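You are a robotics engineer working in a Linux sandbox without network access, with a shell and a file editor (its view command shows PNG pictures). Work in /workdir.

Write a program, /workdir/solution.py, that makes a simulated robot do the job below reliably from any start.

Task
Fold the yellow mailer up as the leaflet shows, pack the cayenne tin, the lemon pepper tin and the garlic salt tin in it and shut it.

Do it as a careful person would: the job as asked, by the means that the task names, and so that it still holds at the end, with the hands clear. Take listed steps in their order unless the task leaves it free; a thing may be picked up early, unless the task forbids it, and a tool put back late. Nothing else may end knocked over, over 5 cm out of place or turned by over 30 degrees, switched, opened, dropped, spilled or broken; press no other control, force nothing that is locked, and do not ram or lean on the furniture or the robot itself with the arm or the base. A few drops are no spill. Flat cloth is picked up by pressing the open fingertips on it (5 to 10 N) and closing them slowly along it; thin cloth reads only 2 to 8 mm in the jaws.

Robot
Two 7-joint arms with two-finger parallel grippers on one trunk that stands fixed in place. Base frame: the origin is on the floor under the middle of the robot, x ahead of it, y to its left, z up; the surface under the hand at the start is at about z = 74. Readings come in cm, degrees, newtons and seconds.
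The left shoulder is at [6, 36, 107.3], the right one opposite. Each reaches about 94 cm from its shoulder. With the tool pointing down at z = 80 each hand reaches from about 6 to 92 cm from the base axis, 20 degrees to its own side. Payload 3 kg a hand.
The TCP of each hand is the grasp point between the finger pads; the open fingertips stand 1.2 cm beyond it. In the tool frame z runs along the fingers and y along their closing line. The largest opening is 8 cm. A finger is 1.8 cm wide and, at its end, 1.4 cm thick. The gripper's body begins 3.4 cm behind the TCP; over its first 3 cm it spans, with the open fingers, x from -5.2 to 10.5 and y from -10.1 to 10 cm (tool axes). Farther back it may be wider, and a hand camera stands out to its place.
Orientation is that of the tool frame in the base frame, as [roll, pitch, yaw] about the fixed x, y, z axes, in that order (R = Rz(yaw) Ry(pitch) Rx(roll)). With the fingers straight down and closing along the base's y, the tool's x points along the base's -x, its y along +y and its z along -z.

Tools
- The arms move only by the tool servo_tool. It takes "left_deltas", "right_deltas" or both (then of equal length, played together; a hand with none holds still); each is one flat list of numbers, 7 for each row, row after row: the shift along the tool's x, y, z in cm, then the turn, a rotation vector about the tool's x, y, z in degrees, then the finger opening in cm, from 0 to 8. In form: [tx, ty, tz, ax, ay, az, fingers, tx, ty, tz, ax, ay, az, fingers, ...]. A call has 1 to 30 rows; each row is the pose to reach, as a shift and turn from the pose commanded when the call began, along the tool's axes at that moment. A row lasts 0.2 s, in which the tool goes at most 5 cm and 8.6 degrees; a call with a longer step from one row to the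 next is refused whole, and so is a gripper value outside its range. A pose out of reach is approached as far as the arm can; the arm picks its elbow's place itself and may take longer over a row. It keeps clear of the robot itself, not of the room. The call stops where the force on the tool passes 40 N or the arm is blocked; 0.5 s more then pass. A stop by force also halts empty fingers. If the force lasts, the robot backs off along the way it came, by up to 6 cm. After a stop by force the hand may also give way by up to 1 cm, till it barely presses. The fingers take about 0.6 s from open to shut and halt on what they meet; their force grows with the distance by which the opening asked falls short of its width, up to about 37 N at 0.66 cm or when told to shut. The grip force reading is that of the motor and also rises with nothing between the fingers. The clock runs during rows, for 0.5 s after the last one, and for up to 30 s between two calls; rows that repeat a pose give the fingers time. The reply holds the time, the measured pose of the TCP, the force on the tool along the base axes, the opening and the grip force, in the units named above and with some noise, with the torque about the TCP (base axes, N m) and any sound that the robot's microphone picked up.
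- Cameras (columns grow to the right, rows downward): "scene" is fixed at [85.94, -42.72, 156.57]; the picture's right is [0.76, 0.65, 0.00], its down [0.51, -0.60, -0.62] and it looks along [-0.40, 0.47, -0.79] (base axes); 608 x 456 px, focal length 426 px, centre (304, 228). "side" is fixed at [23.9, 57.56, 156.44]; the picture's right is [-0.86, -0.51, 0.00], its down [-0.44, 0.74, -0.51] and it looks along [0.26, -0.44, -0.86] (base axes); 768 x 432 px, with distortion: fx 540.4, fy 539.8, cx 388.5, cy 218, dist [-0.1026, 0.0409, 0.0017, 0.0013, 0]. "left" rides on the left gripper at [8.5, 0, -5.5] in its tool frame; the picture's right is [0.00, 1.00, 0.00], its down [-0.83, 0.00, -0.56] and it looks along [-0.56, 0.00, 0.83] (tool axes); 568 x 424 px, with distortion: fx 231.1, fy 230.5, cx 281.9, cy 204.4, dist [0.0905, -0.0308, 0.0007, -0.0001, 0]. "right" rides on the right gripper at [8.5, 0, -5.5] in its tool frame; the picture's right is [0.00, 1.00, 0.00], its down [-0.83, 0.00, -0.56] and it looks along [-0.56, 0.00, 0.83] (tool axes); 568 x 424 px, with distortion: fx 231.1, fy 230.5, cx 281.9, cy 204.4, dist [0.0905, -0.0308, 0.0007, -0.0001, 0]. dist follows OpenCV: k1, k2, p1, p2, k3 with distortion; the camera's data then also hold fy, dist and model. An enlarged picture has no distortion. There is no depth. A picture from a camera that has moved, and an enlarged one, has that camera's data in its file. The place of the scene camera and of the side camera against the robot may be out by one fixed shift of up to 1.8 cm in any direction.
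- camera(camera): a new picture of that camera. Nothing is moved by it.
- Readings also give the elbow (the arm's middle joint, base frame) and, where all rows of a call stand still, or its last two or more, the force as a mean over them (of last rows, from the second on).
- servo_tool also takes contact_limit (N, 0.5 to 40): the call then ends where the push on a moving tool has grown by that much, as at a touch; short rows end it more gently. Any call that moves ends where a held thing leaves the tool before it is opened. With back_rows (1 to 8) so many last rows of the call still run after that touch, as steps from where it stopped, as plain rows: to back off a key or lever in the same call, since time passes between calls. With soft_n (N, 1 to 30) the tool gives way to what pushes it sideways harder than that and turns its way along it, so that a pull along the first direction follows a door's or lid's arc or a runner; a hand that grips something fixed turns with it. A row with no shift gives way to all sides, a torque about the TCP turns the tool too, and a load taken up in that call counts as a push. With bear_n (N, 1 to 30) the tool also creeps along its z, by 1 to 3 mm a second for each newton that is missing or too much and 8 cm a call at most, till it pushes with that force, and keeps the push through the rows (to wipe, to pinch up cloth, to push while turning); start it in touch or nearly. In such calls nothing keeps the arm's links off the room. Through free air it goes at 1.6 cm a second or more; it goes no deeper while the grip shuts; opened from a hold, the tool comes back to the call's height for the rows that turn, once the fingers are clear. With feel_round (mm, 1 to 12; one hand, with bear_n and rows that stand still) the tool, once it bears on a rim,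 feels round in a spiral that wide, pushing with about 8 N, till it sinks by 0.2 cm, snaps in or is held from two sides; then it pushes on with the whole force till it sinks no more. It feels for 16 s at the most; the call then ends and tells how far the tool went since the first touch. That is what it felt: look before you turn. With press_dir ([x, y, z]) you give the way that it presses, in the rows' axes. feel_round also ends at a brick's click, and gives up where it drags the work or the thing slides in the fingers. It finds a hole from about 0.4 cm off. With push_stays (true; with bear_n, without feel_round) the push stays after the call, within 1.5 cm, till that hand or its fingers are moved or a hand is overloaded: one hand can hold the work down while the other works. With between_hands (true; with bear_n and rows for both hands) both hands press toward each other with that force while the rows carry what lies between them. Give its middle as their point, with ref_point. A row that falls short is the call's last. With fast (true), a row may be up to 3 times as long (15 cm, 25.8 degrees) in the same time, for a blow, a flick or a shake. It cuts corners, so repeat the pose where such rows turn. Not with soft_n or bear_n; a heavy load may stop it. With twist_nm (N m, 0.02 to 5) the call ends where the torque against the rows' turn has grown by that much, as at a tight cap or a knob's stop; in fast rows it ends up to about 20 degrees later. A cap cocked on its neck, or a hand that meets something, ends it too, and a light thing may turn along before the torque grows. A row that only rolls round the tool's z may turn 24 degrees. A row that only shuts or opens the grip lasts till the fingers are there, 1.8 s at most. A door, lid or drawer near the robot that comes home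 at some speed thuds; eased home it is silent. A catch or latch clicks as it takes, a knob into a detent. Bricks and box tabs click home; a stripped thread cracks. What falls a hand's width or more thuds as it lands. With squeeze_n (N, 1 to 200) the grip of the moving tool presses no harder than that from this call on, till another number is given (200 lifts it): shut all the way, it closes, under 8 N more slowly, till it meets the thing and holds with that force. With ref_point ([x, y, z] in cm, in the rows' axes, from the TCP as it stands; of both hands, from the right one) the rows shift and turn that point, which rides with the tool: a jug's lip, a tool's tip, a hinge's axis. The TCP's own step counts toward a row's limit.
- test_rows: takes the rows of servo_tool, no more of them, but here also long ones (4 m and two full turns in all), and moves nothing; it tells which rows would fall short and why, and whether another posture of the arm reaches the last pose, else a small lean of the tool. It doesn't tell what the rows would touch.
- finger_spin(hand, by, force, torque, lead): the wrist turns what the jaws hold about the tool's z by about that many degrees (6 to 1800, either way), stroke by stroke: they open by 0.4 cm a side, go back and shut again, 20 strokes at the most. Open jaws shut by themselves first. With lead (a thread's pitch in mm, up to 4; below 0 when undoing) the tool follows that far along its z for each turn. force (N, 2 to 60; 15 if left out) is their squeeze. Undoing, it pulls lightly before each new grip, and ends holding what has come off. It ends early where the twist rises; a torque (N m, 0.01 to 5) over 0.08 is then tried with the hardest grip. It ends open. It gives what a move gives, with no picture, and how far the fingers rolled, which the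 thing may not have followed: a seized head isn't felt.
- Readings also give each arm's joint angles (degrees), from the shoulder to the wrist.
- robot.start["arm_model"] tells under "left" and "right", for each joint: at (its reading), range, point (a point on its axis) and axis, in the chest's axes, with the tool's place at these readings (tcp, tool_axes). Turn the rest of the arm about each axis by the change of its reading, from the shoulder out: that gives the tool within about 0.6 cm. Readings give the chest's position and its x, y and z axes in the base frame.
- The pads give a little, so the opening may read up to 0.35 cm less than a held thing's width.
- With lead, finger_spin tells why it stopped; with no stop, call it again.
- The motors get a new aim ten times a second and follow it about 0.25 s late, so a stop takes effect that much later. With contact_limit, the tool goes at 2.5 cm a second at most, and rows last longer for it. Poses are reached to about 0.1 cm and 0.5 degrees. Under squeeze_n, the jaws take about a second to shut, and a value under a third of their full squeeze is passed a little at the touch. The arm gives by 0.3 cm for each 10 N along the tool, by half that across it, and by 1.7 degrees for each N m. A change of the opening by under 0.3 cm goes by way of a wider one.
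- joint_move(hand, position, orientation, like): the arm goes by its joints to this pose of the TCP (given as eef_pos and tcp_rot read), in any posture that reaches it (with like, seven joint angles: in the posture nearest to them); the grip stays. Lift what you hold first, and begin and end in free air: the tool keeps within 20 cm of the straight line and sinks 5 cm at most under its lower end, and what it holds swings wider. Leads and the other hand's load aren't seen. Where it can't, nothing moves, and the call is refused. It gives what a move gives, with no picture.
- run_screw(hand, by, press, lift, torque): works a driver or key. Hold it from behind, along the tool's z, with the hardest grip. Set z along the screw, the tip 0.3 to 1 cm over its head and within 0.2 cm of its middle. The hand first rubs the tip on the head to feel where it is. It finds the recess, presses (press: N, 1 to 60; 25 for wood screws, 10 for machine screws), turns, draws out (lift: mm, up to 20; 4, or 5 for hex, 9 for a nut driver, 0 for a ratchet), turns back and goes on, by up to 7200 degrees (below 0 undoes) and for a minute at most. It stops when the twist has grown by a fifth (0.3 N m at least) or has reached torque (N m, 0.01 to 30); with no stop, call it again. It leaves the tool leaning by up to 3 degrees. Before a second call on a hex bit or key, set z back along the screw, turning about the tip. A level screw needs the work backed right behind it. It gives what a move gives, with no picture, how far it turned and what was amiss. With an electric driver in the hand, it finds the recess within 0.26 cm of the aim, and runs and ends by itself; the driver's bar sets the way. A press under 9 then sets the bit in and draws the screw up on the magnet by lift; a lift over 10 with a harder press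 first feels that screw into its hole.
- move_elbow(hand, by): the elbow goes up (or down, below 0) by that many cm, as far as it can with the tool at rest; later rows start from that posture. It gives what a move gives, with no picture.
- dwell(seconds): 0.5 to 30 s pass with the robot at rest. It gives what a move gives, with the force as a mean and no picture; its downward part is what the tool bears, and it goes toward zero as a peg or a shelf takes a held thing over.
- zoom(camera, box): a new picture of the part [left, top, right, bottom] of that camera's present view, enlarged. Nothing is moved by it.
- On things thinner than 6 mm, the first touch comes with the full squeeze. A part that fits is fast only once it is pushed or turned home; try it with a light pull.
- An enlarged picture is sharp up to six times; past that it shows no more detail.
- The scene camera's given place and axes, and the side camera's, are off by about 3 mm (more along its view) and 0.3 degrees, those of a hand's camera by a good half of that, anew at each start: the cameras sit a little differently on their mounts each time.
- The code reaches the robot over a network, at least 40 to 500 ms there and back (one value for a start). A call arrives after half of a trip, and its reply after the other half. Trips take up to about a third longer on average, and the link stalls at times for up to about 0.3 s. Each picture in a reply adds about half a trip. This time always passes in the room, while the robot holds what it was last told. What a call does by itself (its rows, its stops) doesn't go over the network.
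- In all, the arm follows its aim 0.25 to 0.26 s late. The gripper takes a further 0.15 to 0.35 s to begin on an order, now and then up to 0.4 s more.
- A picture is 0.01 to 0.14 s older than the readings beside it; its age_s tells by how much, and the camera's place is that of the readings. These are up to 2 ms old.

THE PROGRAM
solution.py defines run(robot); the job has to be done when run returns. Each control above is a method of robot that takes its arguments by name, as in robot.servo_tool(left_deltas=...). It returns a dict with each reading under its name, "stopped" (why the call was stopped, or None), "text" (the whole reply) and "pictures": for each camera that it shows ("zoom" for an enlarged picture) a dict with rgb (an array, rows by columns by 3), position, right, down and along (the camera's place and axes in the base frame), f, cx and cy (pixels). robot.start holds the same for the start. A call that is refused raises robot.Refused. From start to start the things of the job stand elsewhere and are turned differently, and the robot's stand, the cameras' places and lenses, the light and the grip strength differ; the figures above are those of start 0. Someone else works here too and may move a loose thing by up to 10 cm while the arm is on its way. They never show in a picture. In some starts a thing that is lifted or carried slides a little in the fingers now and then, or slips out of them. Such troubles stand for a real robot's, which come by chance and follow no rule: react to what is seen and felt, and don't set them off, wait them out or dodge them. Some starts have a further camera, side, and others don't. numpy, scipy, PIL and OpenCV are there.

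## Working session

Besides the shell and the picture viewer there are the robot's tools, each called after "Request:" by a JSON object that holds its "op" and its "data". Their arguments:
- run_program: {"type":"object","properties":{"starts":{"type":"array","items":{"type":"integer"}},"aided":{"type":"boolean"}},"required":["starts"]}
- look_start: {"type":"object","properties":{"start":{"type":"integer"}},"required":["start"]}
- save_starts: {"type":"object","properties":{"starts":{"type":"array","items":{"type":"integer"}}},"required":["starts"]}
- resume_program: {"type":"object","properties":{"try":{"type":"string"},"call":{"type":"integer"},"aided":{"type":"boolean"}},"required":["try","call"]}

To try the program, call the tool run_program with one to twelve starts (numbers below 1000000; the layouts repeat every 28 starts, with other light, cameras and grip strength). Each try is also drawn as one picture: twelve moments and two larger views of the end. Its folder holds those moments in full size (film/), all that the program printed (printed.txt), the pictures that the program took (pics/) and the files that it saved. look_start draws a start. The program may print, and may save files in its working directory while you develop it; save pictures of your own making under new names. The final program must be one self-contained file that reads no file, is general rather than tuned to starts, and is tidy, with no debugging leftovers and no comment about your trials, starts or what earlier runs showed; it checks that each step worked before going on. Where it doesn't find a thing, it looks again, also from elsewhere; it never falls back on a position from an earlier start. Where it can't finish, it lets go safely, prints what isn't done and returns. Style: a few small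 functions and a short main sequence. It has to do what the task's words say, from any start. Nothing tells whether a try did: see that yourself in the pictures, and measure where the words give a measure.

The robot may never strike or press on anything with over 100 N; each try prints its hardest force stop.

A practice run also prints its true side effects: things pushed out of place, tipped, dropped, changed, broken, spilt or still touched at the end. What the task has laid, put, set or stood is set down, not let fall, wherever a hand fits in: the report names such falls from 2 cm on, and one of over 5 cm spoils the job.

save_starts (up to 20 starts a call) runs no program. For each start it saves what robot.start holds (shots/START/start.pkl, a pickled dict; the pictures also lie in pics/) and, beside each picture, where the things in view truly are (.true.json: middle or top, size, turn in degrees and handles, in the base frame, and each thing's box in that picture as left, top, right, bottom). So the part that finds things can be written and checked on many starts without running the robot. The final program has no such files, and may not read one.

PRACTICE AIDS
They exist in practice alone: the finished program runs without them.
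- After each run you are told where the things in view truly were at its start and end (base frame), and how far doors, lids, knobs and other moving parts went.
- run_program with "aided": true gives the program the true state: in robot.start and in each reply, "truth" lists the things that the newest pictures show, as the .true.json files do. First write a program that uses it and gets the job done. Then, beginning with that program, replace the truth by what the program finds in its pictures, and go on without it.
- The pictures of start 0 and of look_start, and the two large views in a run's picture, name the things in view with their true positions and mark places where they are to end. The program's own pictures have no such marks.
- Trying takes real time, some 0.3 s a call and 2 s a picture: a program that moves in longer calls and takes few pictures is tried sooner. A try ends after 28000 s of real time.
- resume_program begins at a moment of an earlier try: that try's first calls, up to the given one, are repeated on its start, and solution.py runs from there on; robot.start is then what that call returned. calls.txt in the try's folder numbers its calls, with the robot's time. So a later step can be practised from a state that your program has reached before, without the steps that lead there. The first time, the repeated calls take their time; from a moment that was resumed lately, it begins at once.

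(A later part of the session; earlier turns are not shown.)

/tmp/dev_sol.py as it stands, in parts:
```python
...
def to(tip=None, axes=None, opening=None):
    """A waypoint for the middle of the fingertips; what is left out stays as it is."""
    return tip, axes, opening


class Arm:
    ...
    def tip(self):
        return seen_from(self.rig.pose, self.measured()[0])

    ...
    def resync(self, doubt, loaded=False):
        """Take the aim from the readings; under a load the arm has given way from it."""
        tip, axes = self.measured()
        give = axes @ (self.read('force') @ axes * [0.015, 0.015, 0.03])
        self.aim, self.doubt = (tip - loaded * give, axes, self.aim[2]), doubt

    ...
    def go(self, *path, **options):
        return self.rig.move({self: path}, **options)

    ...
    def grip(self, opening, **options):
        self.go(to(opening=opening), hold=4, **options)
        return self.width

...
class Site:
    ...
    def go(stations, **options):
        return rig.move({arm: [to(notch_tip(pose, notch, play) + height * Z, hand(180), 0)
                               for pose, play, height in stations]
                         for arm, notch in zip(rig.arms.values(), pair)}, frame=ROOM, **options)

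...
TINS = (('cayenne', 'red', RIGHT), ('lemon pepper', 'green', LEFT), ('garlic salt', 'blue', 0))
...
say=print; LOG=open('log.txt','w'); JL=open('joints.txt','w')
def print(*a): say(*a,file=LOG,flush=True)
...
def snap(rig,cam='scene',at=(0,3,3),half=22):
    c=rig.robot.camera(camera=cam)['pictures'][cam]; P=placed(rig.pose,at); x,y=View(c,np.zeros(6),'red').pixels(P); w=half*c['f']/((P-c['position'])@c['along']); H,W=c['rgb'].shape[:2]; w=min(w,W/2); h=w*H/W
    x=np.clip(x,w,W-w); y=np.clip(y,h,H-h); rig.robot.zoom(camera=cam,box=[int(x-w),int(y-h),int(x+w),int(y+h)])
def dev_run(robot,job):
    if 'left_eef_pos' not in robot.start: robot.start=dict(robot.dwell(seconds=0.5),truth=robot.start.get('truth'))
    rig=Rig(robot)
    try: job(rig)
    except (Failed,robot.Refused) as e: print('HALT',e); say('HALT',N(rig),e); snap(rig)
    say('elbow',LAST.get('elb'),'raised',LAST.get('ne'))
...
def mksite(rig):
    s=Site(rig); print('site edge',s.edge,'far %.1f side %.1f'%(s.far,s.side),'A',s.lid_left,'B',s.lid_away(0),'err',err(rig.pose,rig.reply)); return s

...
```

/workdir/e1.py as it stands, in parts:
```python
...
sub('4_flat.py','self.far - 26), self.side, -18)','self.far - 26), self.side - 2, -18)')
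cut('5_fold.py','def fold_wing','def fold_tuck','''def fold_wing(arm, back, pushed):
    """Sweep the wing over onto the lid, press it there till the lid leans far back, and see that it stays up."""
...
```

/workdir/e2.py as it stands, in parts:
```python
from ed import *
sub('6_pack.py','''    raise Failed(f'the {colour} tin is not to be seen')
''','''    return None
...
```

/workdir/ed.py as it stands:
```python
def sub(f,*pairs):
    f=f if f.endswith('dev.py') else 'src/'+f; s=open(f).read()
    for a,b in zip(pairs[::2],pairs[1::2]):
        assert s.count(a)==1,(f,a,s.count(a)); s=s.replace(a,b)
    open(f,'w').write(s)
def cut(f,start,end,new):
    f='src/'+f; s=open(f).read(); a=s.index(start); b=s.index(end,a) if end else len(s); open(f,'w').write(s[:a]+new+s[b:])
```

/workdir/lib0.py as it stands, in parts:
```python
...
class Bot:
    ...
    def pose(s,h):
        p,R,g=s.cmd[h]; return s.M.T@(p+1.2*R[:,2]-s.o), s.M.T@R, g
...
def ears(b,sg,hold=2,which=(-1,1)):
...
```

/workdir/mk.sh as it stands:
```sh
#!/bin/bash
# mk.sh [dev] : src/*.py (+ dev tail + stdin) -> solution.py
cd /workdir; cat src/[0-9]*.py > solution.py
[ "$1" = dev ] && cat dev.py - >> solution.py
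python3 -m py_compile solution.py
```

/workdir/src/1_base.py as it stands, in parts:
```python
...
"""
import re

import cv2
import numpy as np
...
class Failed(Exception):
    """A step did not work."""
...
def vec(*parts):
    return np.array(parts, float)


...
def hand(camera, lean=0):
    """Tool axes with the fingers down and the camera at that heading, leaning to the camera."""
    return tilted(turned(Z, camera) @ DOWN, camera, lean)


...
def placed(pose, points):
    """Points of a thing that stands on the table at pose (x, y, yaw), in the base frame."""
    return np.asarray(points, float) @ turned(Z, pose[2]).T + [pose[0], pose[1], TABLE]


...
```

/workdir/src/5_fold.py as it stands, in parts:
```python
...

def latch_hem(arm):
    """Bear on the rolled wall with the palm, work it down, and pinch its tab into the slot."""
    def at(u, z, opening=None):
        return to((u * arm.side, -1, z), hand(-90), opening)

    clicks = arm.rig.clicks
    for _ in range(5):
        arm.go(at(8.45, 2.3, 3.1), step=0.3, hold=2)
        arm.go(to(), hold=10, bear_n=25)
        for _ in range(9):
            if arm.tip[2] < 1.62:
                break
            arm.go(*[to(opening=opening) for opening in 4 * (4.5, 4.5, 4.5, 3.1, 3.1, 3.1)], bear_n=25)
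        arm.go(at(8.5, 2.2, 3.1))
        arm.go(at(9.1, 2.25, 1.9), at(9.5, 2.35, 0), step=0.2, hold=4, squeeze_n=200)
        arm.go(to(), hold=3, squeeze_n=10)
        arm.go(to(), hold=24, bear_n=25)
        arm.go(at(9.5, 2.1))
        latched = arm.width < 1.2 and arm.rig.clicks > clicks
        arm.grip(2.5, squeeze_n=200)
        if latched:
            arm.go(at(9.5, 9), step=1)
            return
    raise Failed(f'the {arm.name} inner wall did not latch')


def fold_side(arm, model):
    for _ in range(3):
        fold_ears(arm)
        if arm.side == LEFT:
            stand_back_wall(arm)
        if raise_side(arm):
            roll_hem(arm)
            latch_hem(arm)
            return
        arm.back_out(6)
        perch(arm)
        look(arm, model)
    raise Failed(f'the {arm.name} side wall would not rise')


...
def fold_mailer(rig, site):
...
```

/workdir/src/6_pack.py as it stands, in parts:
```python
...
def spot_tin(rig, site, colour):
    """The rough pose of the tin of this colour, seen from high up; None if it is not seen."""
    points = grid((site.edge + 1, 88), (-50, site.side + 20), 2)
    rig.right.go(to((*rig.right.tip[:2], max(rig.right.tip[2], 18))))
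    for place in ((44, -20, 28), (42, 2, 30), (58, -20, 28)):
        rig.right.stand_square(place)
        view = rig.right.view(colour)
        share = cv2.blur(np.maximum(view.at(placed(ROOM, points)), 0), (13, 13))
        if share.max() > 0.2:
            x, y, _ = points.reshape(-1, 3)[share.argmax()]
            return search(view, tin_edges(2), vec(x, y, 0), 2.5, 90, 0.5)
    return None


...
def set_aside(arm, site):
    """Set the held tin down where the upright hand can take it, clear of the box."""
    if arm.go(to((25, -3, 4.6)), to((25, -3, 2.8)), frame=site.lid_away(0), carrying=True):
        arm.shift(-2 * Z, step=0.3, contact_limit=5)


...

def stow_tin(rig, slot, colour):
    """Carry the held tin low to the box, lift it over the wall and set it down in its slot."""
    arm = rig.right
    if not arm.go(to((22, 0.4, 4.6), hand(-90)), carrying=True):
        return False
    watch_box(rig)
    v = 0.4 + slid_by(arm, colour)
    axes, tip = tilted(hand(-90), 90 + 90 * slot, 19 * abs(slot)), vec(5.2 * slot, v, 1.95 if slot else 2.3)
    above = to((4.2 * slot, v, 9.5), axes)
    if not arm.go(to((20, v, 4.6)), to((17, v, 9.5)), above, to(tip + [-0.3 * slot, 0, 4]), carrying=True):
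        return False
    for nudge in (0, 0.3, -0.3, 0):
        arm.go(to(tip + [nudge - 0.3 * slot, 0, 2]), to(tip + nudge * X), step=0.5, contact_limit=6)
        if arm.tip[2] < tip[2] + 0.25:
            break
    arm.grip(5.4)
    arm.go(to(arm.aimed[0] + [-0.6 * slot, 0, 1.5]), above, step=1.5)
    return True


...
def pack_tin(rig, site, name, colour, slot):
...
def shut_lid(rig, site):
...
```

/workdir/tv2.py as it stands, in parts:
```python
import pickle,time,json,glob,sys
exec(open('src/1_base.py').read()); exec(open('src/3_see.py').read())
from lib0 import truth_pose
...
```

```bash
cd /workdir; cp -r src src_v1; python3 - <<'E'
from ed import *
sub('1_base.py','import re\n','import re\nfrom contextlib import suppress\n')
cut('5_fold.py','def latch_hem(arm):','def fold_side(','''def over_hem(arm, u, z, opening=None):
    return to((u * arm.side, -1, z), hand(-90), opening)


def sink_hem(arm):
    """Bear on the rolled wall with the palm, and work the fingers till it has sunk over the ears."""
    arm.go(over_hem(arm, 8.45, 2.3, 3.1), step=0.3, hold=2)
    arm.go(to(), hold=10, bear_n=25)
    for _ in range(9):
        if arm.tip[2] < 1.62:
            break
        arm.go(*[to(opening=opening) for opening in 4 * (4.5, 4.5, 4.5, 3.1, 3.1, 3.1)], bear_n=25)
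    arm.go(over_hem(arm, 8.5, 2.2, 3.1))
    arm.resync(1, loaded=True)


def latch_hem(arm):
    """Pinch the rolled wall and press its tab into the slot; start over if it jams or does not click."""
    clicks = arm.rig.clicks
    for _ in range(6):
        with suppress(Failed):
            sink_hem(arm)
            arm.go(over_hem(arm, 9.1, 2.25, 1.9), over_hem(arm, 9.5, 2.35, 0), step=0.2, hold=4, squeeze_n=200)
            arm.go(to(), hold=3, squeeze_n=10)
            arm.go(to(), hold=24, bear_n=25)
            arm.go(over_hem(arm, 9.5, 2.1))
        latched = arm.width < 1.2 and arm.rig.clicks > clicks
        arm.grip(2.5, squeeze_n=200)
        if latched:
            arm.go(over_hem(arm, 9.5, 9), step=1)
            return
    raise Failed(f'the {arm.name} inner wall did not latch')


''')
sub('6_pack.py','(site.edge + 1, 88)','(site.edge + 1, 96)','((44, -20, 28), (42, 2, 30), (58, -20, 28))','((44, -20, 28), (42, 2, 30), (58, -20, 28), (68, -18, 28), (66, -28, 28))',
'''def stow_tin(rig, slot, colour):
    """Carry the held tin low to the box, lift it over the wall and set it down in its slot."""''',
'''def lower_tin(arm, tip, slot):
    """Lower the held tin, shifting it a little where it catches; tell whether it may be let go."""
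    for nudge in (0, 0.3, -0.3, 0):
        arm.go(to(tip + [nudge - 0.3 * slot, 0, 2]), to(tip + nudge * X), step=0.5, contact_limit=6)
        if arm.tip[2] < tip[2] + 0.25:
            break
    return arm.tip[2] < tip[2] + 1.2 or arm.width < 4.4


def stow_tin(rig, site, slot, colour):
    """Carry the held tin low to the box and set it down in its slot, or beside the box if it catches."""''',
'''    for nudge in (0, 0.3, -0.3, 0):
        arm.go(to(tip + [nudge - 0.3 * slot, 0, 2]), to(tip + nudge * X), step=0.5, contact_limit=6)
        if arm.tip[2] < tip[2] + 0.25:
            break
    arm.grip(5.4)
''','''    if not lower_tin(arm, tip, slot):
        if arm.go(above, to((17, v, 9.5), hand(-90)), carrying=True):
            set_aside(arm, site)
        return False
    arm.grip(5.4)
''','stow_tin(rig, slot, colour)\n','stow_tin(rig, site, slot, colour)\n')
E
cat > prov.txt <<'E'
sink0=sink_hem; ONCE=set()
def sink_hem(arm):
    sink0(arm)
    if arm.side not in ONCE:
        ONCE.add(arm.side); arm.aim=(arm.aim[0]+PROV*Z,*arm.aim[1:]); print('PROVOKE low pinch')
slid0=slid_by
def slid_by(arm,colour):
    r=slid0(arm,colour)
    if colour not in ONCE:
        ONCE.add(colour); d={'red':(2,0),'green':(0,-2.2),'blue':(0,2.0)}[colour]
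        arm.rig.pose=vec(*placed(arm.rig.pose,(*d,0))[:2],arm.rig.pose[2]); print('PROVOKE box off',d)
    return r
PROV=0.85
def job(rig):
    VERB.update(['latch_hem','sink_hem','stow_tin','lower_tin','set_aside'])
    site=mksite(rig); fold_mailer(rig,site)
    for t in TINS: pack_tin(rig,site,*t)
    shut_lid(rig,site); snap(rig); say('DONE',rig.reply['time'])
def run(robot): dev_run(robot,job)
E
./mk.sh dev < prov.txt
```

```text
(no output)
```

Request:
{"op": "run_program", "data": {"starts": [118,131,6,34], "aided": true}}

```text
start 118: the program ran to its end; ended at 877 s after 443 calls; force stops 0; side effects: none; picture: runs/104_start118/film.png
truly, at the start (base frame, cm): yellow mailer middle [52.0, 25.0, 74.1], turned -64.0 degrees; cayenne tin middle [86.7, -9.2, 75.6], turned 148.0 degrees; yellow mailer inside top [52.3, 25.2, 74.3], turned -64.0 degrees; lemon pepper tin middle [81.8, -16.2, 75.6], turned 143.0 degrees; garlic salt tin middle [76.9, -23.1, 75.6], turned 149.0 degrees; yellow mailer back wall middle [59.3, 28.6, 74.1], turned to -0.0 degrees (shut 90.0, open 0.0); yellow mailer right back ear middle [64.2, 17.9, 74.1], turned to 0.0 degrees (shut 90.0, open 0.0); yellow mailer right outer wall middle [57.5, 13.5, 74.1], turned to -0.0 degrees (shut 90.0, open 0.0); yellow mailer front wall middle [44.7, 21.5, 74.1], turned to 0.0 degrees (shut 90.0, open 0.0); yellow mailer lid middle [66.4, 32.0, 74.1], turned to -0.0 degrees (shut 90.0, open 0.0); yellow mailer right wall top middle [59.0, 10.6, 74.1], turned to -0.0 degrees (shut 90.0, open 0.0); yellow mailer right front ear middle [49.9, 11.0, 74.1], turned to -0.0 degrees (shut 90.0, open 0.0); yellow mailer right lid wing middle [71.2, 22.3, 74.1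], turned to 0.0 degrees (shut 90.0, open 0.0); yellow mailer left back ear middle [54.0, 39.1, 74.1], turned to 0.0 degrees (shut 90.0, open 0.0); yellow mailer left outer wall middle [46.4, 36.6, 74.1], turned to -0.0 degrees (shut 90.0, open 0.0); yellow mailer right inner wall middle [60.4, 7.7, 74.1], turned to -0.0 degrees (shut 90.0, open 0.0)
truly, at the end (base frame, cm): yellow mailer middle [51.2, 21.6, 74.1], turned -90.0 degrees; cayenne tin middle [51.5, 16.2, 75.1], turned 179.0 degrees; yellow mailer inside top [51.6, 21.6, 74.3], turned -90.0 degrees; lemon pepper tin middle [52.0, 26.2, 75.1], turned 174.0 degrees; garlic salt tin middle [51.7, 21.2, 76.0], turned 179.0 degrees; yellow mailer right wall top middle [51.1, 12.1, 80.0], turned to 90.9 degrees (shut 90.0, open 0.0); yellow mailer left wall top middle [51.2, 31.1, 80.1], turned to 86.7 degrees (shut 90.0, open 0.0); yellow mailer right front ear middle [47.9, 12.1, 77.2], turned to 89.4 degrees (shut 90.0, open 0.0); yellow mailer right outer wall middle [51.1, 11.8, 77.1], turned to 89.5 degrees (shut 90.0, open 0.0); yellow mailer left front ear middle [48.0, 31.1, 77.2], turned to 89.4 degrees (shut 90.0, open 0.0); yellow mailer right lid wing middle [51.2, 13.0, 77.7], turned to 91.2 degrees (shut 90.0, open 0.0); yellow mailer right inner wall middle [51.1, 12.5, 77.2], turned to 88.4 degrees (shut 90.0, open 0.0); yellow mailer left outer wall middle [51.2, 31.5, 77.1], turned to 89.5 degrees (shut 90.0, open 0.0); yellow mailer right back ear middle [54.0, 12.1, 76.9], turned to 89.4 degrees (shut 90.0, open 0.0); yellow mailer left inner wall middle [51.2, 30.8, 77.2], turned to 92.6 degrees (shut 90.0, open 0.0); yellow mailer left lid wing middle [51.3, 30.2, 77.7], turned to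 93.7 degrees (shut 90.0, open 0.0)
truly, parts that move: yellow mailer back wall turns from 90 (shut) to 0 (open) degrees: -0 at the start, -0 to 144.4 on the way, 91.3 at the end; yellow mailer right back ear turns from 90 (shut) to 0 (open) degrees: 0 at the start, -22.4 to 143.8 on the way, 89.4 at the end; yellow mailer right outer wall turns from 90 (shut) to 0 (open) degrees: -0 at the start, -0 to 90.7 on the way, 89.5 at the end; yellow mailer front wall turns from 90 (shut) to 0 (open) degrees: 0 at the start, 0 to 96.7 on the way, 83.9 at the end; yellow mailer lid turns from 90 (shut) to 0 (open) degrees: -0 at the start, -57.1 to 91.4 on the way, 91.3 at the end; yellow mailer right wall top turns from 90 (shut) to 0 (open) degrees: -0 at the start, -0 to 93.4 on the way, 90.9 at the end; yellow mailer right front ear turns from 90 (shut) to 0 (open) degrees: -0 at the start, -0 to 171.8 on the way, 89.4 at the end; yellow mailer right lid wing turns from 90 (shut) to 0 (open) degrees: 0 at the start, 0 to 168.6 on the way, 91.2 at the end
DONE 874.9
elbow (-36.61, 'overlook') raised 11

start 131: the program ran to its end; ended at 778 s after 389 calls; force stops 0; side effects: none; picture: runs/104_start131/film.png
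truly, at the start (base frame, cm): yellow mailer middle [36.8, 10.3, 74.1], turned -103.0 degrees; cayenne tin middle [70.5, -13.0, 75.6], turned 100.0 degrees; yellow mailer inside top [37.2, 10.2, 74.3], turned -103.0 degrees; lemon pepper tin middle [62.1, -14.0, 75.6], turned 95.0 degrees; garlic salt tin middle [53.6, -15.0, 75.6], turned 101.0 degrees; small teal board middle [62.1, -14.0, 74.4], turned 97.0 degrees; yellow mailer left back ear middle [47.2, 20.0, 74.1], turned to 0.0 degrees (shut 90.0, open 0.0); yellow mailer left lid wing middle [54.9, 17.3, 74.1], turned to 0.0 degrees (shut 90.0, open 0.0); yellow mailer back wall middle [44.8, 8.5, 74.1], turned to -0.0 degrees (shut 90.0, open 0.0); yellow mailer lid middle [52.5, 6.7, 74.1], turned to -0.0 degrees (shut 90.0, open 0.0); yellow mailer left outer wall middle [39.7, 22.8, 74.1], turned to -0.0 degrees (shut 90.0, open 0.0); yellow mailer left wall top middle [40.4, 26.0, 74.1], turned to -0.0 degrees (shut 90.0, open 0.0); yellow mailer right lid wing middle [50.1, -3.9, 74.1], turned to 0.0 degrees (shut 90.0, open 0.0); yellow mailer left inner wall middle [41.1, 29.1, 74.1], turned to -0.0 degrees (shut 90.0, open 0.0); yellow mailer leaflet middle [77.4, 22.7, 87.3], turned -101.0 degrees; yellow mailer tuck flap middle [59.9, 5.1, 74.1], turned to -0.0 degrees (shut 90.0, open 0.0)
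truly, at the end (base frame, cm): yellow mailer middle [46.8, 21.6, 74.1], turned -90.0 degrees; cayenne tin middle [47.2, 15.9, 75.1], turned -2.0 degrees; yellow mailer inside top [47.2, 21.6, 74.3], turned -90.0 degrees; lemon pepper tin middle [46.6, 26.3, 75.1], turned -3.0 degrees; garlic salt tin middle [47.4, 17.6, 76.8], turned -12.0 degrees; yellow mailer right wall top middle [46.8, 12.1, 80.1], turned to 87.8 degrees (shut 90.0, open 0.0); yellow mailer left wall top middle [46.8, 31.1, 80.1], turned to 86.2 degrees (shut 90.0, open 0.0); yellow mailer right front ear middle [43.6, 12.1, 77.2], turned to 89.4 degrees (shut 90.0, open 0.0); yellow mailer left front ear middle [43.5, 31.1, 77.2], turned to 89.4 degrees (shut 90.0, open 0.0); yellow mailer right outer wall middle [46.8, 11.8, 77.1], turned to 89.5 degrees (shut 90.0, open 0.0); yellow mailer right lid wing middle [46.9, 13.0, 77.7], turned to 91.3 degrees (shut 90.0, open 0.0); yellow mailer right inner wall middle [46.8, 12.5, 77.2], turned to 91.5 degrees (shut 90.0, open 0.0); yellow mailer left outer wall middle [46.8, 31.5, 77.1], turned to 89.5 degrees (shut 90.0, open 0.0); yellow mailer left inner wall middle [46.8, 30.8, 77.2], turned to 93.1 degrees (shut 90.0, open 0.0); yellow mailer left lid wing middle [46.9, 30.2, 77.7], turned to 92.4 degrees (shut 90.0, open 0.0); yellow mailer right back ear middle [49.7, 12.1, 76.9], turned to 89.4 degrees (shut 90.0, open 0.0)
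truly, parts that move: yellow mailer left back ear turns from 90 (shut) to 0 (open) degrees: 0 at the start, -22.3 to 146.8 on the way, 89.5 at the end; yellow mailer left lid wing turns from 90 (shut) to 0 (open) degrees: 0 at the start, -1.5 to 170 on the way, 92.4 at the end; yellow mailer back wall turns from 90 (shut) to 0 (open) degrees: -0 at the start, -0 to 144.4 on the way, 91.3 at the end; yellow mailer lid turns from 90 (shut) to 0 (open) degrees: -0 at the start, -57.3 to 91.3 on the way, 91.3 at the end; yellow mailer left outer wall turns from 90 (shut) to 0 (open) degrees: -0 at the start, -0 to 90.4 on the way, 89.5 at the end; yellow mailer left wall top turns from 90 (shut) to 0 (open) degrees: -0 at the start, -0 to 91.4 on the way, 86.2 at the end; yellow mailer right lid wing turns from 90 (shut) to 0 (open) degrees: 0 at the start, 0 to 169.9 on the way, 91.3 at the end; yellow mailer left inner wall turns from 90 (shut) to 0 (open) degrees: -0 at the start, -0 to 108.7 on the way, 93.1 at the end
DONE 775.4
elbow (-36.19, 'overlook') raised 6

start 6: the program ran to its end; ended at 709 s after 380 calls; force stops 0; side effects: tin garlic was dropped, not set down; garlic salt tin was let fall 7 cm into its place; picture: runs/104_start6/film.png
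truly, at the start (base frame, cm): yellow mailer middle [52.0, 25.0, 74.1], turned -64.0 degrees; cayenne tin middle [86.7, -9.2, 75.6], turned 148.0 degrees; yellow mailer inside top [52.3, 25.2, 74.3], turned -64.0 degrees; lemon pepper tin middle [81.8, -16.2, 75.6], turned 143.0 degrees; garlic salt tin middle [76.9, -23.1, 75.6], turned 149.0 degrees; yellow mailer back wall middle [59.3, 28.6, 74.1], turned to -0.0 degrees (shut 90.0, open 0.0); yellow mailer left outer wall middle [46.4, 36.6, 74.1], turned to -0.0 degrees (shut 90.0, open 0.0); yellow mailer front wall middle [44.7, 21.5, 74.1], turned to 0.0 degrees (shut 90.0, open 0.0); yellow mailer left back ear middle [54.0, 39.1, 74.1], turned to 0.0 degrees (shut 90.0, open 0.0); yellow mailer left front ear middle [39.7, 32.2, 74.1], turned to -0.0 degrees (shut 90.0, open 0.0); yellow mailer left wall top middle [45.0, 39.5, 74.1], turned to -0.0 degrees (shut 90.0, open 0.0); yellow mailer lid middle [66.4, 32.0, 74.1], turned to -0.0 degrees (shut 90.0, open 0.0); yellow mailer right outer wall middle [57.5, 13.5, 74.1], turned to -0.0 degrees (shut 90.0, open 0.0); yellow mailer right back ear middle [64.2, 17.9, 74.1], turned to 0.0 degrees (shut 90.0, open 0.0); yellow mailer left inner wall middle [43.6, 42.4, 74.1], turned to -0.0 degrees (shut 90.0, open 0.0); yellow mailer left lid wing middle [61.7, 41.8, 74.1], turned to 0.0 degrees (shut 90.0, open 0.0)
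truly, at the end (base frame, cm): yellow mailer middle [49.2, 22.2, 74.1], turned -82.0 degrees; cayenne tin middle [50.1, 16.9, 75.1], turned -174.0 degrees; yellow mailer inside top [49.6, 22.3, 74.3], turned -82.0 degrees; lemon pepper tin middle [47.5, 27.1, 75.1], turned -171.0 degrees; garlic salt tin middle [50.1, 21.7, 76.0], turned -174.0 degrees; yellow mailer lid middle [57.8, 23.4, 84.1], turned to -29.5 degrees (shut 90.0, open 0.0); yellow mailer right lid wing middle [57.2, 14.6, 85.3], turned to 91.8 degrees (shut 90.0, open 0.0); yellow mailer tuck flap middle [60.1, 23.7, 90.7], turned to 47.6 degrees (shut 90.0, open 0.0); yellow mailer right wall top middle [50.4, 12.8, 80.0], turned to 90.9 degrees (shut 90.0, open 0.0); yellow mailer left lid wing middle [54.9, 31.7, 85.3], turned to 93.3 degrees (shut 90.0, open 0.0); yellow mailer back wall middle [54.6, 23.0, 77.1], turned to 83.8 degrees (shut 90.0, open 0.0); yellow mailer front wall middle [43.7, 21.5, 77.1], turned to 83.7 degrees (shut 90.0, open 0.0); yellow mailer right inner wall middle [50.4, 13.2, 77.2], turned to 88.4 degrees (shut 90.0, open 0.0); yellow mailer right back ear middle [53.6, 13.2, 77.2], turned to 89.4 degrees (shut 90.0, open 0.0); yellow mailer right outer wall middle [50.5, 12.5, 77.1], turned to 89.5 degrees (shut 90.0, open 0.0); yellow mailer left wall top middle [47.9, 31.7, 80.1], turned to 87.3 degrees (shut 90.0, open 0.0)
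truly, parts that move: yellow mailer back wall turns from 90 (shut) to 0 (open) degrees: -0 at the start, -0 to 144 on the way, 83.8 at the end; yellow mailer left outer wall turns from 90 (shut) to 0 (open) degrees: -0 at the start, -0 to 90.4 on the way, 89.5 at the end; yellow mailer front wall turns from 90 (shut) to 0 (open) degrees: 0 at the start, 0 to 96.1 on the way, 83.7 at the end; yellow mailer left back ear turns from 90 (shut) to 0 (open) degrees: 0 at the start, -21.3 to 143 on the way, 89.4 at the end; yellow mailer left front ear turns from 90 (shut) to 0 (open) degrees: -0 at the start, -0 to 167.1 on the way, 89.4 at the end; yellow mailer left wall top turns from 90 (shut) to 0 (open) degrees: -0 at the start, -0 to 90.1 on the way, 87.3 at the end; yellow mailer lid turns from 90 (shut) to 0 (open) degrees: -0 at the start, -57.1 to 30.6 on the way, -29.5 at the end; yellow mailer right outer wall turns from 90 (shut) to 0 (open) degrees: -0 at the start, -0 to 90.4 on the way, 89.5 at the end
HALT 378 the garlic salt tin is not to be seen
elbow (-36.63, 'overlook') raised 4

start 34: the program ran to its end; ended at 800 s after 432 calls; force stops 1, the hardest at 40 N; side effects: none; picture: runs/104_start34/film.png
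truly, at the start (base frame, cm): yellow mailer middle [52.0, 25.0, 74.1], turned -64.0 degrees; cayenne tin middle [86.7, -9.2, 75.6], turned 148.0 degrees; yellow mailer inside top [52.3, 25.2, 74.3], turned -64.0 degrees; lemon pepper tin middle [81.8, -16.2, 75.6], turned 143.0 degrees; garlic salt tin middle [76.9, -23.1, 75.6], turned 149.0 degrees; yellow mailer back wall middle [59.3, 28.6, 74.1], turned to -0.0 degrees (shut 90.0, open 0.0); yellow mailer right back ear middle [64.2, 17.9, 74.1], turned to 0.0 degrees (shut 90.0, open 0.0); yellow mailer lid middle [66.4, 32.0, 74.1], turned to -0.0 degrees (shut 90.0, open 0.0); yellow mailer right outer wall middle [57.5, 13.5, 74.1], turned to -0.0 degrees (shut 90.0, open 0.0); yellow mailer right lid wing middle [71.2, 22.3, 74.1], turned to 0.0 degrees (shut 90.0, open 0.0); yellow mailer front wall middle [44.7, 21.5, 74.1], turned to 0.0 degrees (shut 90.0, open 0.0); yellow mailer right wall top middle [59.0, 10.6, 74.1], turned to -0.0 degrees (shut 90.0, open 0.0); yellow mailer left back ear middle [54.0, 39.1, 74.1], turned to 0.0 degrees (shut 90.0, open 0.0); yellow mailer right front ear middle [49.9, 11.0, 74.1], turned to -0.0 degrees (shut 90.0, open 0.0); yellow mailer left outer wall middle [46.4, 36.6, 74.1], turned to -0.0 degrees (shut 90.0, open 0.0); yellow mailer left lid wing middle [61.7, 41.8, 74.1], turned to 0.0 degrees (shut 90.0, open 0.0)
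truly, at the end (base frame, cm): yellow mailer middle [50.2, 21.6, 74.1], turned -90.0 degrees; cayenne tin middle [49.9, 16.0, 75.1], turned 179.0 degrees; lemon pepper tin middle [49.4, 26.1, 75.1], turned -180.0 degrees; garlic salt tin middle [51.2, 20.8, 75.9], turned 179.0 degrees; yellow mailer right wall top middle [50.3, 12.1, 80.1], turned to 87.7 degrees (shut 90.0, open 0.0); yellow mailer left wall top middle [50.2, 31.1, 80.1], turned to 85.0 degrees (shut 90.0, open 0.0); yellow mailer right front ear middle [47.1, 12.1, 77.2], turned to 89.5 degrees (shut 90.0, open 0.0); yellow mailer right outer wall middle [50.3, 11.7, 77.1], turned to 89.5 degrees (shut 90.0, open 0.0); yellow mailer left front ear middle [46.9, 31.1, 77.2], turned to 89.4 degrees (shut 90.0, open 0.0); yellow mailer right lid wing middle [50.4, 13.0, 77.7], turned to 92.3 degrees (shut 90.0, open 0.0); yellow mailer right inner wall middle [50.3, 12.4, 77.2], turned to 91.6 degrees (shut 90.0, open 0.0); yellow mailer left outer wall middle [50.2, 31.4, 77.1], turned to 89.5 degrees (shut 90.0, open 0.0); yellow mailer left inner wall middle [50.2, 30.7, 77.2], turned to 94.2 degrees (shut 90.0, open 0.0); yellow mailer right back ear middle [53.1, 12.1, 76.9], turned to 89.4 degrees (shut 90.0, open 0.0); yellow mailer left lid wing middle [50.3, 30.2, 77.7], turned to 92.5 degrees (shut 90.0, open 0.0); yellow mailer left back ear middle [53.0, 31.1, 76.9], turned to 89.5 degrees (shut 90.0, open 0.0)
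truly, parts that move: yellow mailer back wall turns from 90 (shut) to 0 (open) degrees: -0 at the start, -0.1 to 143.5 on the way, 91.3 at the end; yellow mailer right back ear turns from 90 (shut) to 0 (open) degrees: 0 at the start, -19.9 to 144.9 on the way, 89.4 at the end; yellow mailer lid turns from 90 (shut) to 0 (open) degrees: -0 at the start, -56.6 to 91.4 on the way, 91.3 at the end; yellow mailer right outer wall turns from 90 (shut) to 0 (open) degrees: -0 at the start, -0 to 90.7 on the way, 89.5 at the end; yellow mailer right lid wing turns from 90 (shut) to 0 (open) degrees: 0 at the start, 0 to 171.5 on the way, 92.3 at the end; yellow mailer front wall turns from 90 (shut) to 0 (open) degrees: 0 at the start, 0 to 96.2 on the way, 83.3 at the end; yellow mailer right wall top turns from 90 (shut) to 0 (open) degrees: -0 at the start, -0.1 to 92.5 on the way, 87.7 at the end; yellow mailer left back ear turns from 90 (shut) to 0 (open) degrees: 0 at the start, -19.9 to 143.4 on the way, 89.5 at the end
DONE 798.8
elbow (-36.23, 'overlook') raised 7
```

```bash
cd /workdir; cp final_v1.py solution.py; for s in 118 131 6 34; do echo "== $s"; grep -v "sink_hem:8[0-9][0-9] L.*F\[.*2[0-9]\.[0-9]\]" runs/104_start$s/log.txt | grep -A5 "PROVOKE low" | sed 's/the commanded pose.*//' | cut -c1-170; done
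```

```text
== 118
PROVOKE low pinch
[110] latch_hem:913 L[-9.54 -0.92  1.8 ] d[-0.04  0.08 -0.55] F[-1.7 -2.9 10.8] g0.93 liw=110 lwt=70
[111] latch_hem:914 L[-9.55 -0.92  1.79] d[-0.05  0.08 -0.56] F[-2.7 -2.7  8.8] g0.93 
[112] latch_hem:915 L[-9.52 -0.83  1.56] d[-0.03 -0.04  0.65] F[-1.8 -2.4 21.8] g0.93 liw=91 lwt=89 heard: click
[113] latch_hem:916 L[-9.58 -1.16  1.8 ] d[-0.08 -0.16 -0.3 ] F[-1.8  2.1 -5.7] g0.93 
[114] latch_hem:918 L[-9.58 -1.18  1.9 ] 
--
PROVOKE low pinch
[155] latch_hem:913 R[ 9.19 -1.2   1.71] d[-0.31 -0.2  -0.64] F[-4.5 -1.5  3.5] g1.74 riw=92 rwt=78
[156] latch_hem:914 R[ 9.22 -1.18  1.73] d[-0.28 -0.18 -0.62] F[-6.5 -1.8  2.3] g1.73 
[157] latch_hem:915 R[ 9.18 -1.11  1.71] d[ 0.06 -0.14  0.73] F[ 3.9 -9.2 24.3] g1.73 
[158] latch_hem:916 R[ 9.46 -1.23  1.74] d[-0.04 -0.23 -0.36] F[-8.9 -1.3  1.6] g1.64 M[ 50.   28.8 -90.3] riw=96 rwt=75
[159] latch_hem:918 R[ 9.44 -1.26  1.77] riw=90
== 131
PROVOKE low pinch
[106] latch_hem:913 L[-9.55 -0.96  1.8 ] d[-0.05  0.04 -0.55] F[-0.3 -3.1  9.4] g0.91 liw=109 lwt=71
[107] latch_hem:914 L[-9.55 -0.96  1.79] d[-0.05  0.04 -0.56] F[-0.6 -2.2  7.4] g0.95 
[108] latch_hem:915 L[-9.57 -0.89  1.56] d[-0.05 -0.08  0.86] F[-3.6 -4.8 28.5] g0.94 liw=91 lwt=89 heard: click
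[109] latch_hem:916 L[-9.63 -1.14  1.95] F[-4.5  0.7 -3.6] g0.94 
[110] latch_hem:918 L[-9.5  -1.19  2.09] 
--
PROVOKE low pinch
[151] latch_hem:913 R[ 9.36 -1.02  1.79] d[-0.14 -0.02 -0.56] F[-3.7 -0.4  1.6] g0.91 riw=108 rwt=72
[152] latch_hem:914 R[ 9.36 -1.03  1.79] d[-0.14 -0.03 -0.56] F[-3.2 -0.4  1.9] g0.92 
[153] latch_hem:915 R[ 9.31 -0.96  1.55] d[ 0.09 -0.11  0.75] F[ 6.1 -6.9 25. ] g0.94 riw=90 rwt=90 heard: click
[154] latch_hem:916 R[ 9.58 -1.17  1.58] d[ 0.08 -0.17 -0.52] F[-5.7  0.1 -1.3] g0.93 M[ 45.8  29.  -90. ] 
[155] latch_hem:918 R[ 9.59 -1.19  1.59] d[ 0.05 -0.1  -0.25] 
== 6
PROVOKE low pinch
[104] latch_hem:913 L[-9.53 -0.98  1.8 ] d[-0.03  0.02 -0.55] F[-2.6 -2.4  6. ] g0.91 liw=110 lwt=70
[105] latch_hem:914 L[-9.53 -0.99  1.79] d[-0.03  0.01 -0.56] F[-2.7 -3.3  6.6] g0.92 
[106] latch_hem:915 L[-9.5  -0.93  1.56] d[-0.06 -0.07  0.77] F[-4.1 -4.5 25.6] g0.95 liw=91 lwt=89 heard: click
[107] latch_hem:916 L[-9.63 -1.13  1.9 ] F[-3.   0.7 -3.8] g0.96 
[108] latch_hem:918 L[-9.68 -1.16  1.75] 
--
PROVOKE low pinch
[151] latch_hem:913 R[ 9.33 -0.86  2.06] d[-0.17  0.14 -0.29] F[0.9 0.1 8.7] g0.9 riw=104 rwt=76
[152] latch_hem:914 R[ 9.33 -0.86  2.04] d[-0.17  0.14 -0.31] F[1.3 0.7 9.9] g0.94 
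[153] latch_hem:915 R[ 9.32 -0.78  1.55] d[ 0.12 -0.07  0.77] F[ 8.  -4.4 25.6] g0.94 riw=90 rwt=90 heard: click
[154] latch_hem:916 R[ 9.58 -1.2   1.56] d[ 0.08 -0.2  -0.54] F[-3.1  2.1 -0.2] g0.94 M[ 50.   29.  -90.3] 
[155] latch_hem:918 R[ 9.64 -1.27  1.6 ] d[ 0.14 -0.27 -0.5 ] F[-0.7  0.   2.8] 
== 34
PROVOKE low pinch
[125] latch_hem:913 L[-9.51 -0.91  1.79] d[-0.01  0.09 -0.56] F[1.2 0.3 4.1] g0.9 liw=109 lwt=71
[126] latch_hem:914 L[-9.51 -0.91  1.78] d[-0.01  0.09 -0.57] F[-0.1 -0.8  6.1] g0.92 
[127] latch_hem:915 L[-9.49 -0.82  1.59] d[-0.05 -0.06  0.72] F[-3.6 -3.7 24.1] g0.95 liw=92 lwt=88 heard: click
[128] latch_hem:916 L[-9.66 -1.12  1.77] d[-0.16 -0.12 -0.33] F[-2.6 -0.4 -0.3] g0.95 
[129] latch_hem:918 L[-9.49 -1.13  1.91] 
--
PROVOKE low pinch
[170] latch_hem:913 R[ 9.46 -0.97  1.8 ] d[-0.04  0.03 -0.55] F[ 1.  -2.   5.5] g0.9 riw=109 rwt=71
[171] latch_hem:914 R[ 9.46 -0.97  1.8 ] d[-0.04  0.03 -0.55] F[ 2.1 -2.6  5.8] g0.93 
[172] latch_hem:915 R[ 9.43 -0.93  1.58] d[ 0.1  -0.09  0.74] F[ 6.6 -5.5 24.6] g0.93 riw=91 rwt=90 heard: click
[173] latch_hem:916 R[ 9.6  -1.05  1.6 ] d[ 0.1  -0.05 -0.5 ] F[-2.4 -0.9  0.2] g0.92 
[174] latch_hem:918 R[ 9.66 -0.99  1.59] d[ 0.08  0.01 -0.25] 
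```

```bash
cd /workdir; for s in 131 6; do echo "== $s"; sed -n '/fold_tuck t/,$p' runs/104_start$s/log.txt | grep -v "watch_box look" | sed 's/the commanded pose.*//; s/stopped in row \([0-9]*\) (right hand): the force on the tool changed by as much as was asked;/TOUCH\1/' | cut -c1-170; done
```

```text
== 131
[193] fold_tuck t=467  tf=47 
[200] spot_tin t=479 [ 70.5 -13.  -76. ]  c[35.2 25.   1.6]/-169/0 l[36.3 16.6  1.6]/-174/0 g[37.3  8.1  1.6]/-168/0
[208] pick_tin t=492 True  c[35.2 24.9  4.6]/-169/0
[209] stow_tin:1110 R[29.09 13.59  4.68] M[ 45.6  22.3 -90. ]  stopped in row 6 (right hand): the held thing left the tool; 
[209] stow_tin t=495 False  c[29.1 14.8  2.2]/143/18
[216] spot_tin t=503 [61.  -6.5 56. ]  
[221] pick_tin:1065 R[28.41 15.    2.46]  TOUCH7 
[223] pick_tin t=515 False  c[27.9 13.7  1.3]/135/7
[230] spot_tin t=524 [59.5 -5.5 46. ]  
[237] pick_tin t=536 True  c[27.8 13.6  5. ]/135/6
[238] stow_tin:1110 R[22.02  0.29  4.58] g4.91 
[241] slid_by t=539 -0.37502710517231563  
PROVOKE box off (2, 0)
[243] stow_tin:1116 R[ 4.91 -0.1   5.98] g4.87 
[244] lower_tin:1101 R[ 4.84 -0.07  5.66] g4.89 fw=86 TOUCH3 
[245] lower_tin:1101 R[4.96 0.01 5.65] g4.89 M[ 45.6  21.9 -90.3]  TOUCH2 
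[246] lower_tin:1101 R[ 4.93 -0.02  5.31] g4.89  TOUCH3 
[247] lower_tin:1101 R[4.76 0.03 5.26] g4.89  TOUCH3 
[248] stow_tin:1119 R[16.94 -0.02  9.57] g4.89 
[249] set_aside:1072 R[23.27 -2.92  2.96] g4.89 
[250] set_aside:1073 R[23.27 -3.05  0.84] g4.89 
[250] set_aside t=555   
[250] stow_tin t=555 False  c[24.9 -3.1  1.3]/89/3
[257] spot_tin t=564 [42.5 -3.5  4. ]  c[24.9 -3.   0.8]/89/0
[263] pick_tin t=574 True  c[24.8 -3.3  4.7]/89/0
[264] stow_tin:1110 R[22.12  0.36  4.53] g4.83 
[267] slid_by t=576 0.06384097532366012  
[269] stow_tin:1116 R[4.78 0.36 6.22] g4.83 
[270] lower_tin:1101 R[5.19 0.47 1.96] g4.83 
[271] stow_tin:1122 R[5.2  0.48 1.97] M[ 45.6  21.  -90.1] 
[272] stow_tin:1123 R[4.23 0.5  9.52] 
[272] stow_tin t=588 True  c[5.3 0.5 1.1]/90/0
[274] in_box t=589 True  
[279] spot_tin t=595 [ 62. -14. -86.]  
[286] pick_tin t=607 True  l[35.  16.5  4.7]/-175/0
[288] stow_tin:1110 R[21.96  0.4   4.48] g4.84 
[291] slid_by t=612 -0.10047298173861147  
PROVOKE box off (0, -2.2)
[293] stow_tin:1116 R[-5.12  0.29  6.09] F[-0.5  0.2  3.2] g4.86 fw=83
[294] lower_tin:1101 R[-5.01  0.2   3.11] g4.84 M[ 45.1  21.  -88.2]  TOUCH8 
[295] lower_tin:1101 R[-4.79  0.37  2.97] g4.84  TOUCH7 
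[296] lower_tin:1101 R[-5.44  0.24  2.75] g4.84  TOUCH8 
[297] lower_tin:1101 R[-4.98  0.33  2.59] g4.84  TOUCH8 
[298] stow_tin:1122 R[-4.98  0.33  2.6 ] M[ 45.   21.4 -88.4] lwt=87
[299] stow_tin:1123 R[-4.27  0.37  9.57] 
[299] stow_tin t=630 True  c[5.4 0.6 1.1]/89/0 l[-4.9 -1.1  1.1]/90/0
[301] in_box t=632 True  
[306] spot_tin t=637 [ 54. -15. -78.]  
[314] pick_tin t=650 True  g[36.7  7.7  4.8]/-170/0
[317] stow_tin:1110 R[22.03  0.54  4.52] g4.83 
[320] slid_by t=656 -0.008292728474556588  
PROVOKE box off (0, 2.0)
[322] stow_tin:1116 R[-0.24  0.47  6.45] F[ 0.1 -0.8  2.4] g4.85 M[ 45.3  24.9 -75.6] l=-30
[323] lower_tin:1101 R[-0.14  0.44  3.88] g4.88 M[ 45.6  24.9 -74.5]  TOUCH7 
[324] lower_tin:1101 R[0.37 0.36 3.42] g4.88  TOUCH6 
[325] lower_tin:1101 R[-0.33  0.39  3.01] g4.88  TOUCH7 
[326] lower_tin:1101 R[0.06 0.44 2.46] F[ 1.4 -0.5  3.7] g4.88 
[327] stow_tin:1122 R[0.07 0.43 2.47] 
[328] stow_tin:1123 R[0.07 0.52 9.37] 
[328] stow_tin t=673 True  c[5.7 0.4 1.1]/87/0 l[-4.8 -1.   1.1]/89/0 g[3.9 0.8 2.8]/75/0
[330] in_box t=675 True  
[336] take_hold t=685   
[340] bring lookl moved 1.31 err [0.13 0.05 0.12] 
[358] hold_down t=716   
[361] swing_lid t=731  bw=91 l=45 
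[377] tuck_in t=758  l=91 tf=88 
[387] is_shut t=775 True  
== 6
[192] fold_tuck t=452  tf=48 
[205] spot_tin t=469 [ 86.5  -9.  -32. ]  c[31.5 36.4  1.6]/-122/0 l[38.4 31.5  1.6]/-127/0 g[45.3 26.6  1.6]/-121/0
[214] pick_tin t=484 True  c[31.6 36.4  4.5]/-122/0
[216] set_aside:1072 R[25.24 -3.3   2.87] g4.86 M[ 50.2  22.1 -89.7] 
[217] set_aside:1073 R[25.16 -3.24  0.98] g4.86 
[217] set_aside t=490   
[224] spot_tin t=499 [ 47.   -3.5 -32. ]  c[25.3 -3.2  0.8]/-122/0
[230] pick_tin t=508 True  c[25.2 -3.2  4.7]/-122/0
[231] stow_tin:1110 R[22.04  0.4   4.61] g4.83 
[234] slid_by t=510 -0.047825637849701175  
PROVOKE box off (2, 0)
[236] stow_tin:1116 R[4.79 0.28 6.05] F[-2.2 -0.2  4.4] g4.83 
[237] lower_tin:1101 R[4.76 0.35 5.82] g4.83 riw=87 TOUCH2 
[238] lower_tin:1101 R[4.78 0.35 5.82] g4.83  TOUCH2 
[239] lower_tin:1101 R[4.81 0.36 5.7 ] g4.83 M[ 50.1  21.8 -89.5]  TOUCH2 
[240] lower_tin:1101 R[4.91 0.42 5.26] g4.83 fw=85 TOUCH4 
[241] stow_tin:1119 R[16.83  0.23  9.53] g4.83 
[242] set_aside:1072 R[23.25 -3.27  2.82] g4.83 
[243] set_aside:1073 R[23.08 -3.33  0.9 ] g4.83 
[243] set_aside t=525   
[243] stow_tin t=525 False  c[24.6 -3.4  1.1]/-90/1
[250] spot_tin t=532 [46.5 -3.5  0. ]  c[24.6 -3.4  0.8]/-89/0
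[254] pick_tin:1065 R[24.72 -3.31  1.65]  TOUCH9 
[256] pick_tin t=542 False  c[31.2 -6.2  0.8]/-89/0
[263] spot_tin t=550 [44.  -9.5 -2. ]  
[269] pick_tin t=559 True  c[31.3 -6.2  4.6]/-89/0
[270] stow_tin:1110 R[22.12  0.46  4.68] g4.83 
[273] slid_by t=561 -0.28729343959244347  
[275] stow_tin:1116 R[4.96 0.07 5.98] g4.83 
[276] lower_tin:1101 R[5.22 0.27 1.93] g4.83 
[277] stow_tin:1122 R[5.23 0.26 1.86] M[ 50.1  20.9 -89.5] 
[278] stow_tin:1123 R[4.32 0.11 9.45] 
[278] stow_tin t=572 True  c[5.1 0.2 1.1]/-90/0
[280] in_box t=573 True  
[285] spot_tin t=579 [ 81.5 -16.  -36. ]  
[292] pick_tin t=591 True  l[37.1 31.4  4.8]/-127/0
[293] set_aside:1072 R[29.36 10.62  4.76]  stopped in row 6 (right hand): the held thing left the tool; 
[293] set_aside t=594   
[300] spot_tin t=602 [ 68.5 -12.5 -18. ]  l[33.4 19.1  0.8]/-109/0
[307] pick_tin t=614 True  l[33.4 19.   4.8]/-109/0
[308] stow_tin:1110 R[21.91  0.46  4.6 ] g4.81 
[311] slid_by t=617 -0.6039191846100008  
PROVOKE box off (0, -2.2)
[313] stow_tin:1116 R[-5.06 -0.25  6.52] d[-0.16 -0.04  0.57] F[ 0.9 -0.4  6.7] g4.82 
[314] lower_tin:1101 R[-5.1  -0.25  2.87] g4.82 M[ 49.2  21.1 -86. ]  TOUCH9 
[315] lower_tin:1101 R[-4.87 -0.19  2.86] g4.82  TOUCH7 
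[316] lower_tin:1101 R[-5.33 -0.13  2.86] g4.82  TOUCH8 
[317] lower_tin:1101 R[-5.03 -0.19  2.79] g4.82  TOUCH8 
[318] stow_tin:1122 R[-4.93 -0.24  2.83] 
[319] stow_tin:1123 R[-4.17 -0.11  9.48] 
[319] stow_tin t=635 True  c[5.1 0.3 1.1]/-90/0 l[-4.9 -1.1  1.1]/-90/0
[321] in_box t=636 True  
[326] spot_tin t=642 [ 77. -23. -30.]  
[333] pick_tin t=653 True  g[46.1 24.5  4.6]/-125/0
[335] stow_tin:1110 R[22.01  0.43  4.56] g4.83 
[338] slid_by t=657 0.024859903533538785  
PROVOKE box off (0, 2.0)
[339] stow_tin:1116 R[9.97 0.51 9.36] F[-2.5 -0.3 -0.5] rlwg=84 stopped in row 6 (right hand): the held thing left the tool; 
[339] stow_tin t=660 False  g[20.7  1.4  0.8]/-89/0
[346] spot_tin t=669 [51.5  0.   6. ]  
[353] pick_tin t=679 True  g[20.8  1.3  3.8]/-91/0
[354] stow_tin:1110 R[21.99  0.35  4.66] g4.8 
[357] slid_by t=681 0.35657793397765813  
[359] stow_tin:1116 R[-0.06  0.79  7.64] M[ 49.2  22.2 -82.9] rlwg=92 stopped in row 3 (right hand): the held thing left the tool; 
[359] stow_tin t=686 False  c[5.4 0.2 1.1]/-91/0 l[-5.  -1.1  1.1]/-88/0 g[0.6 0.8 2. ]/-91/159
[374] spot_tin t=703   
[378] in_box t=708 False  
HALT the garlic salt tin is not to be seen
```

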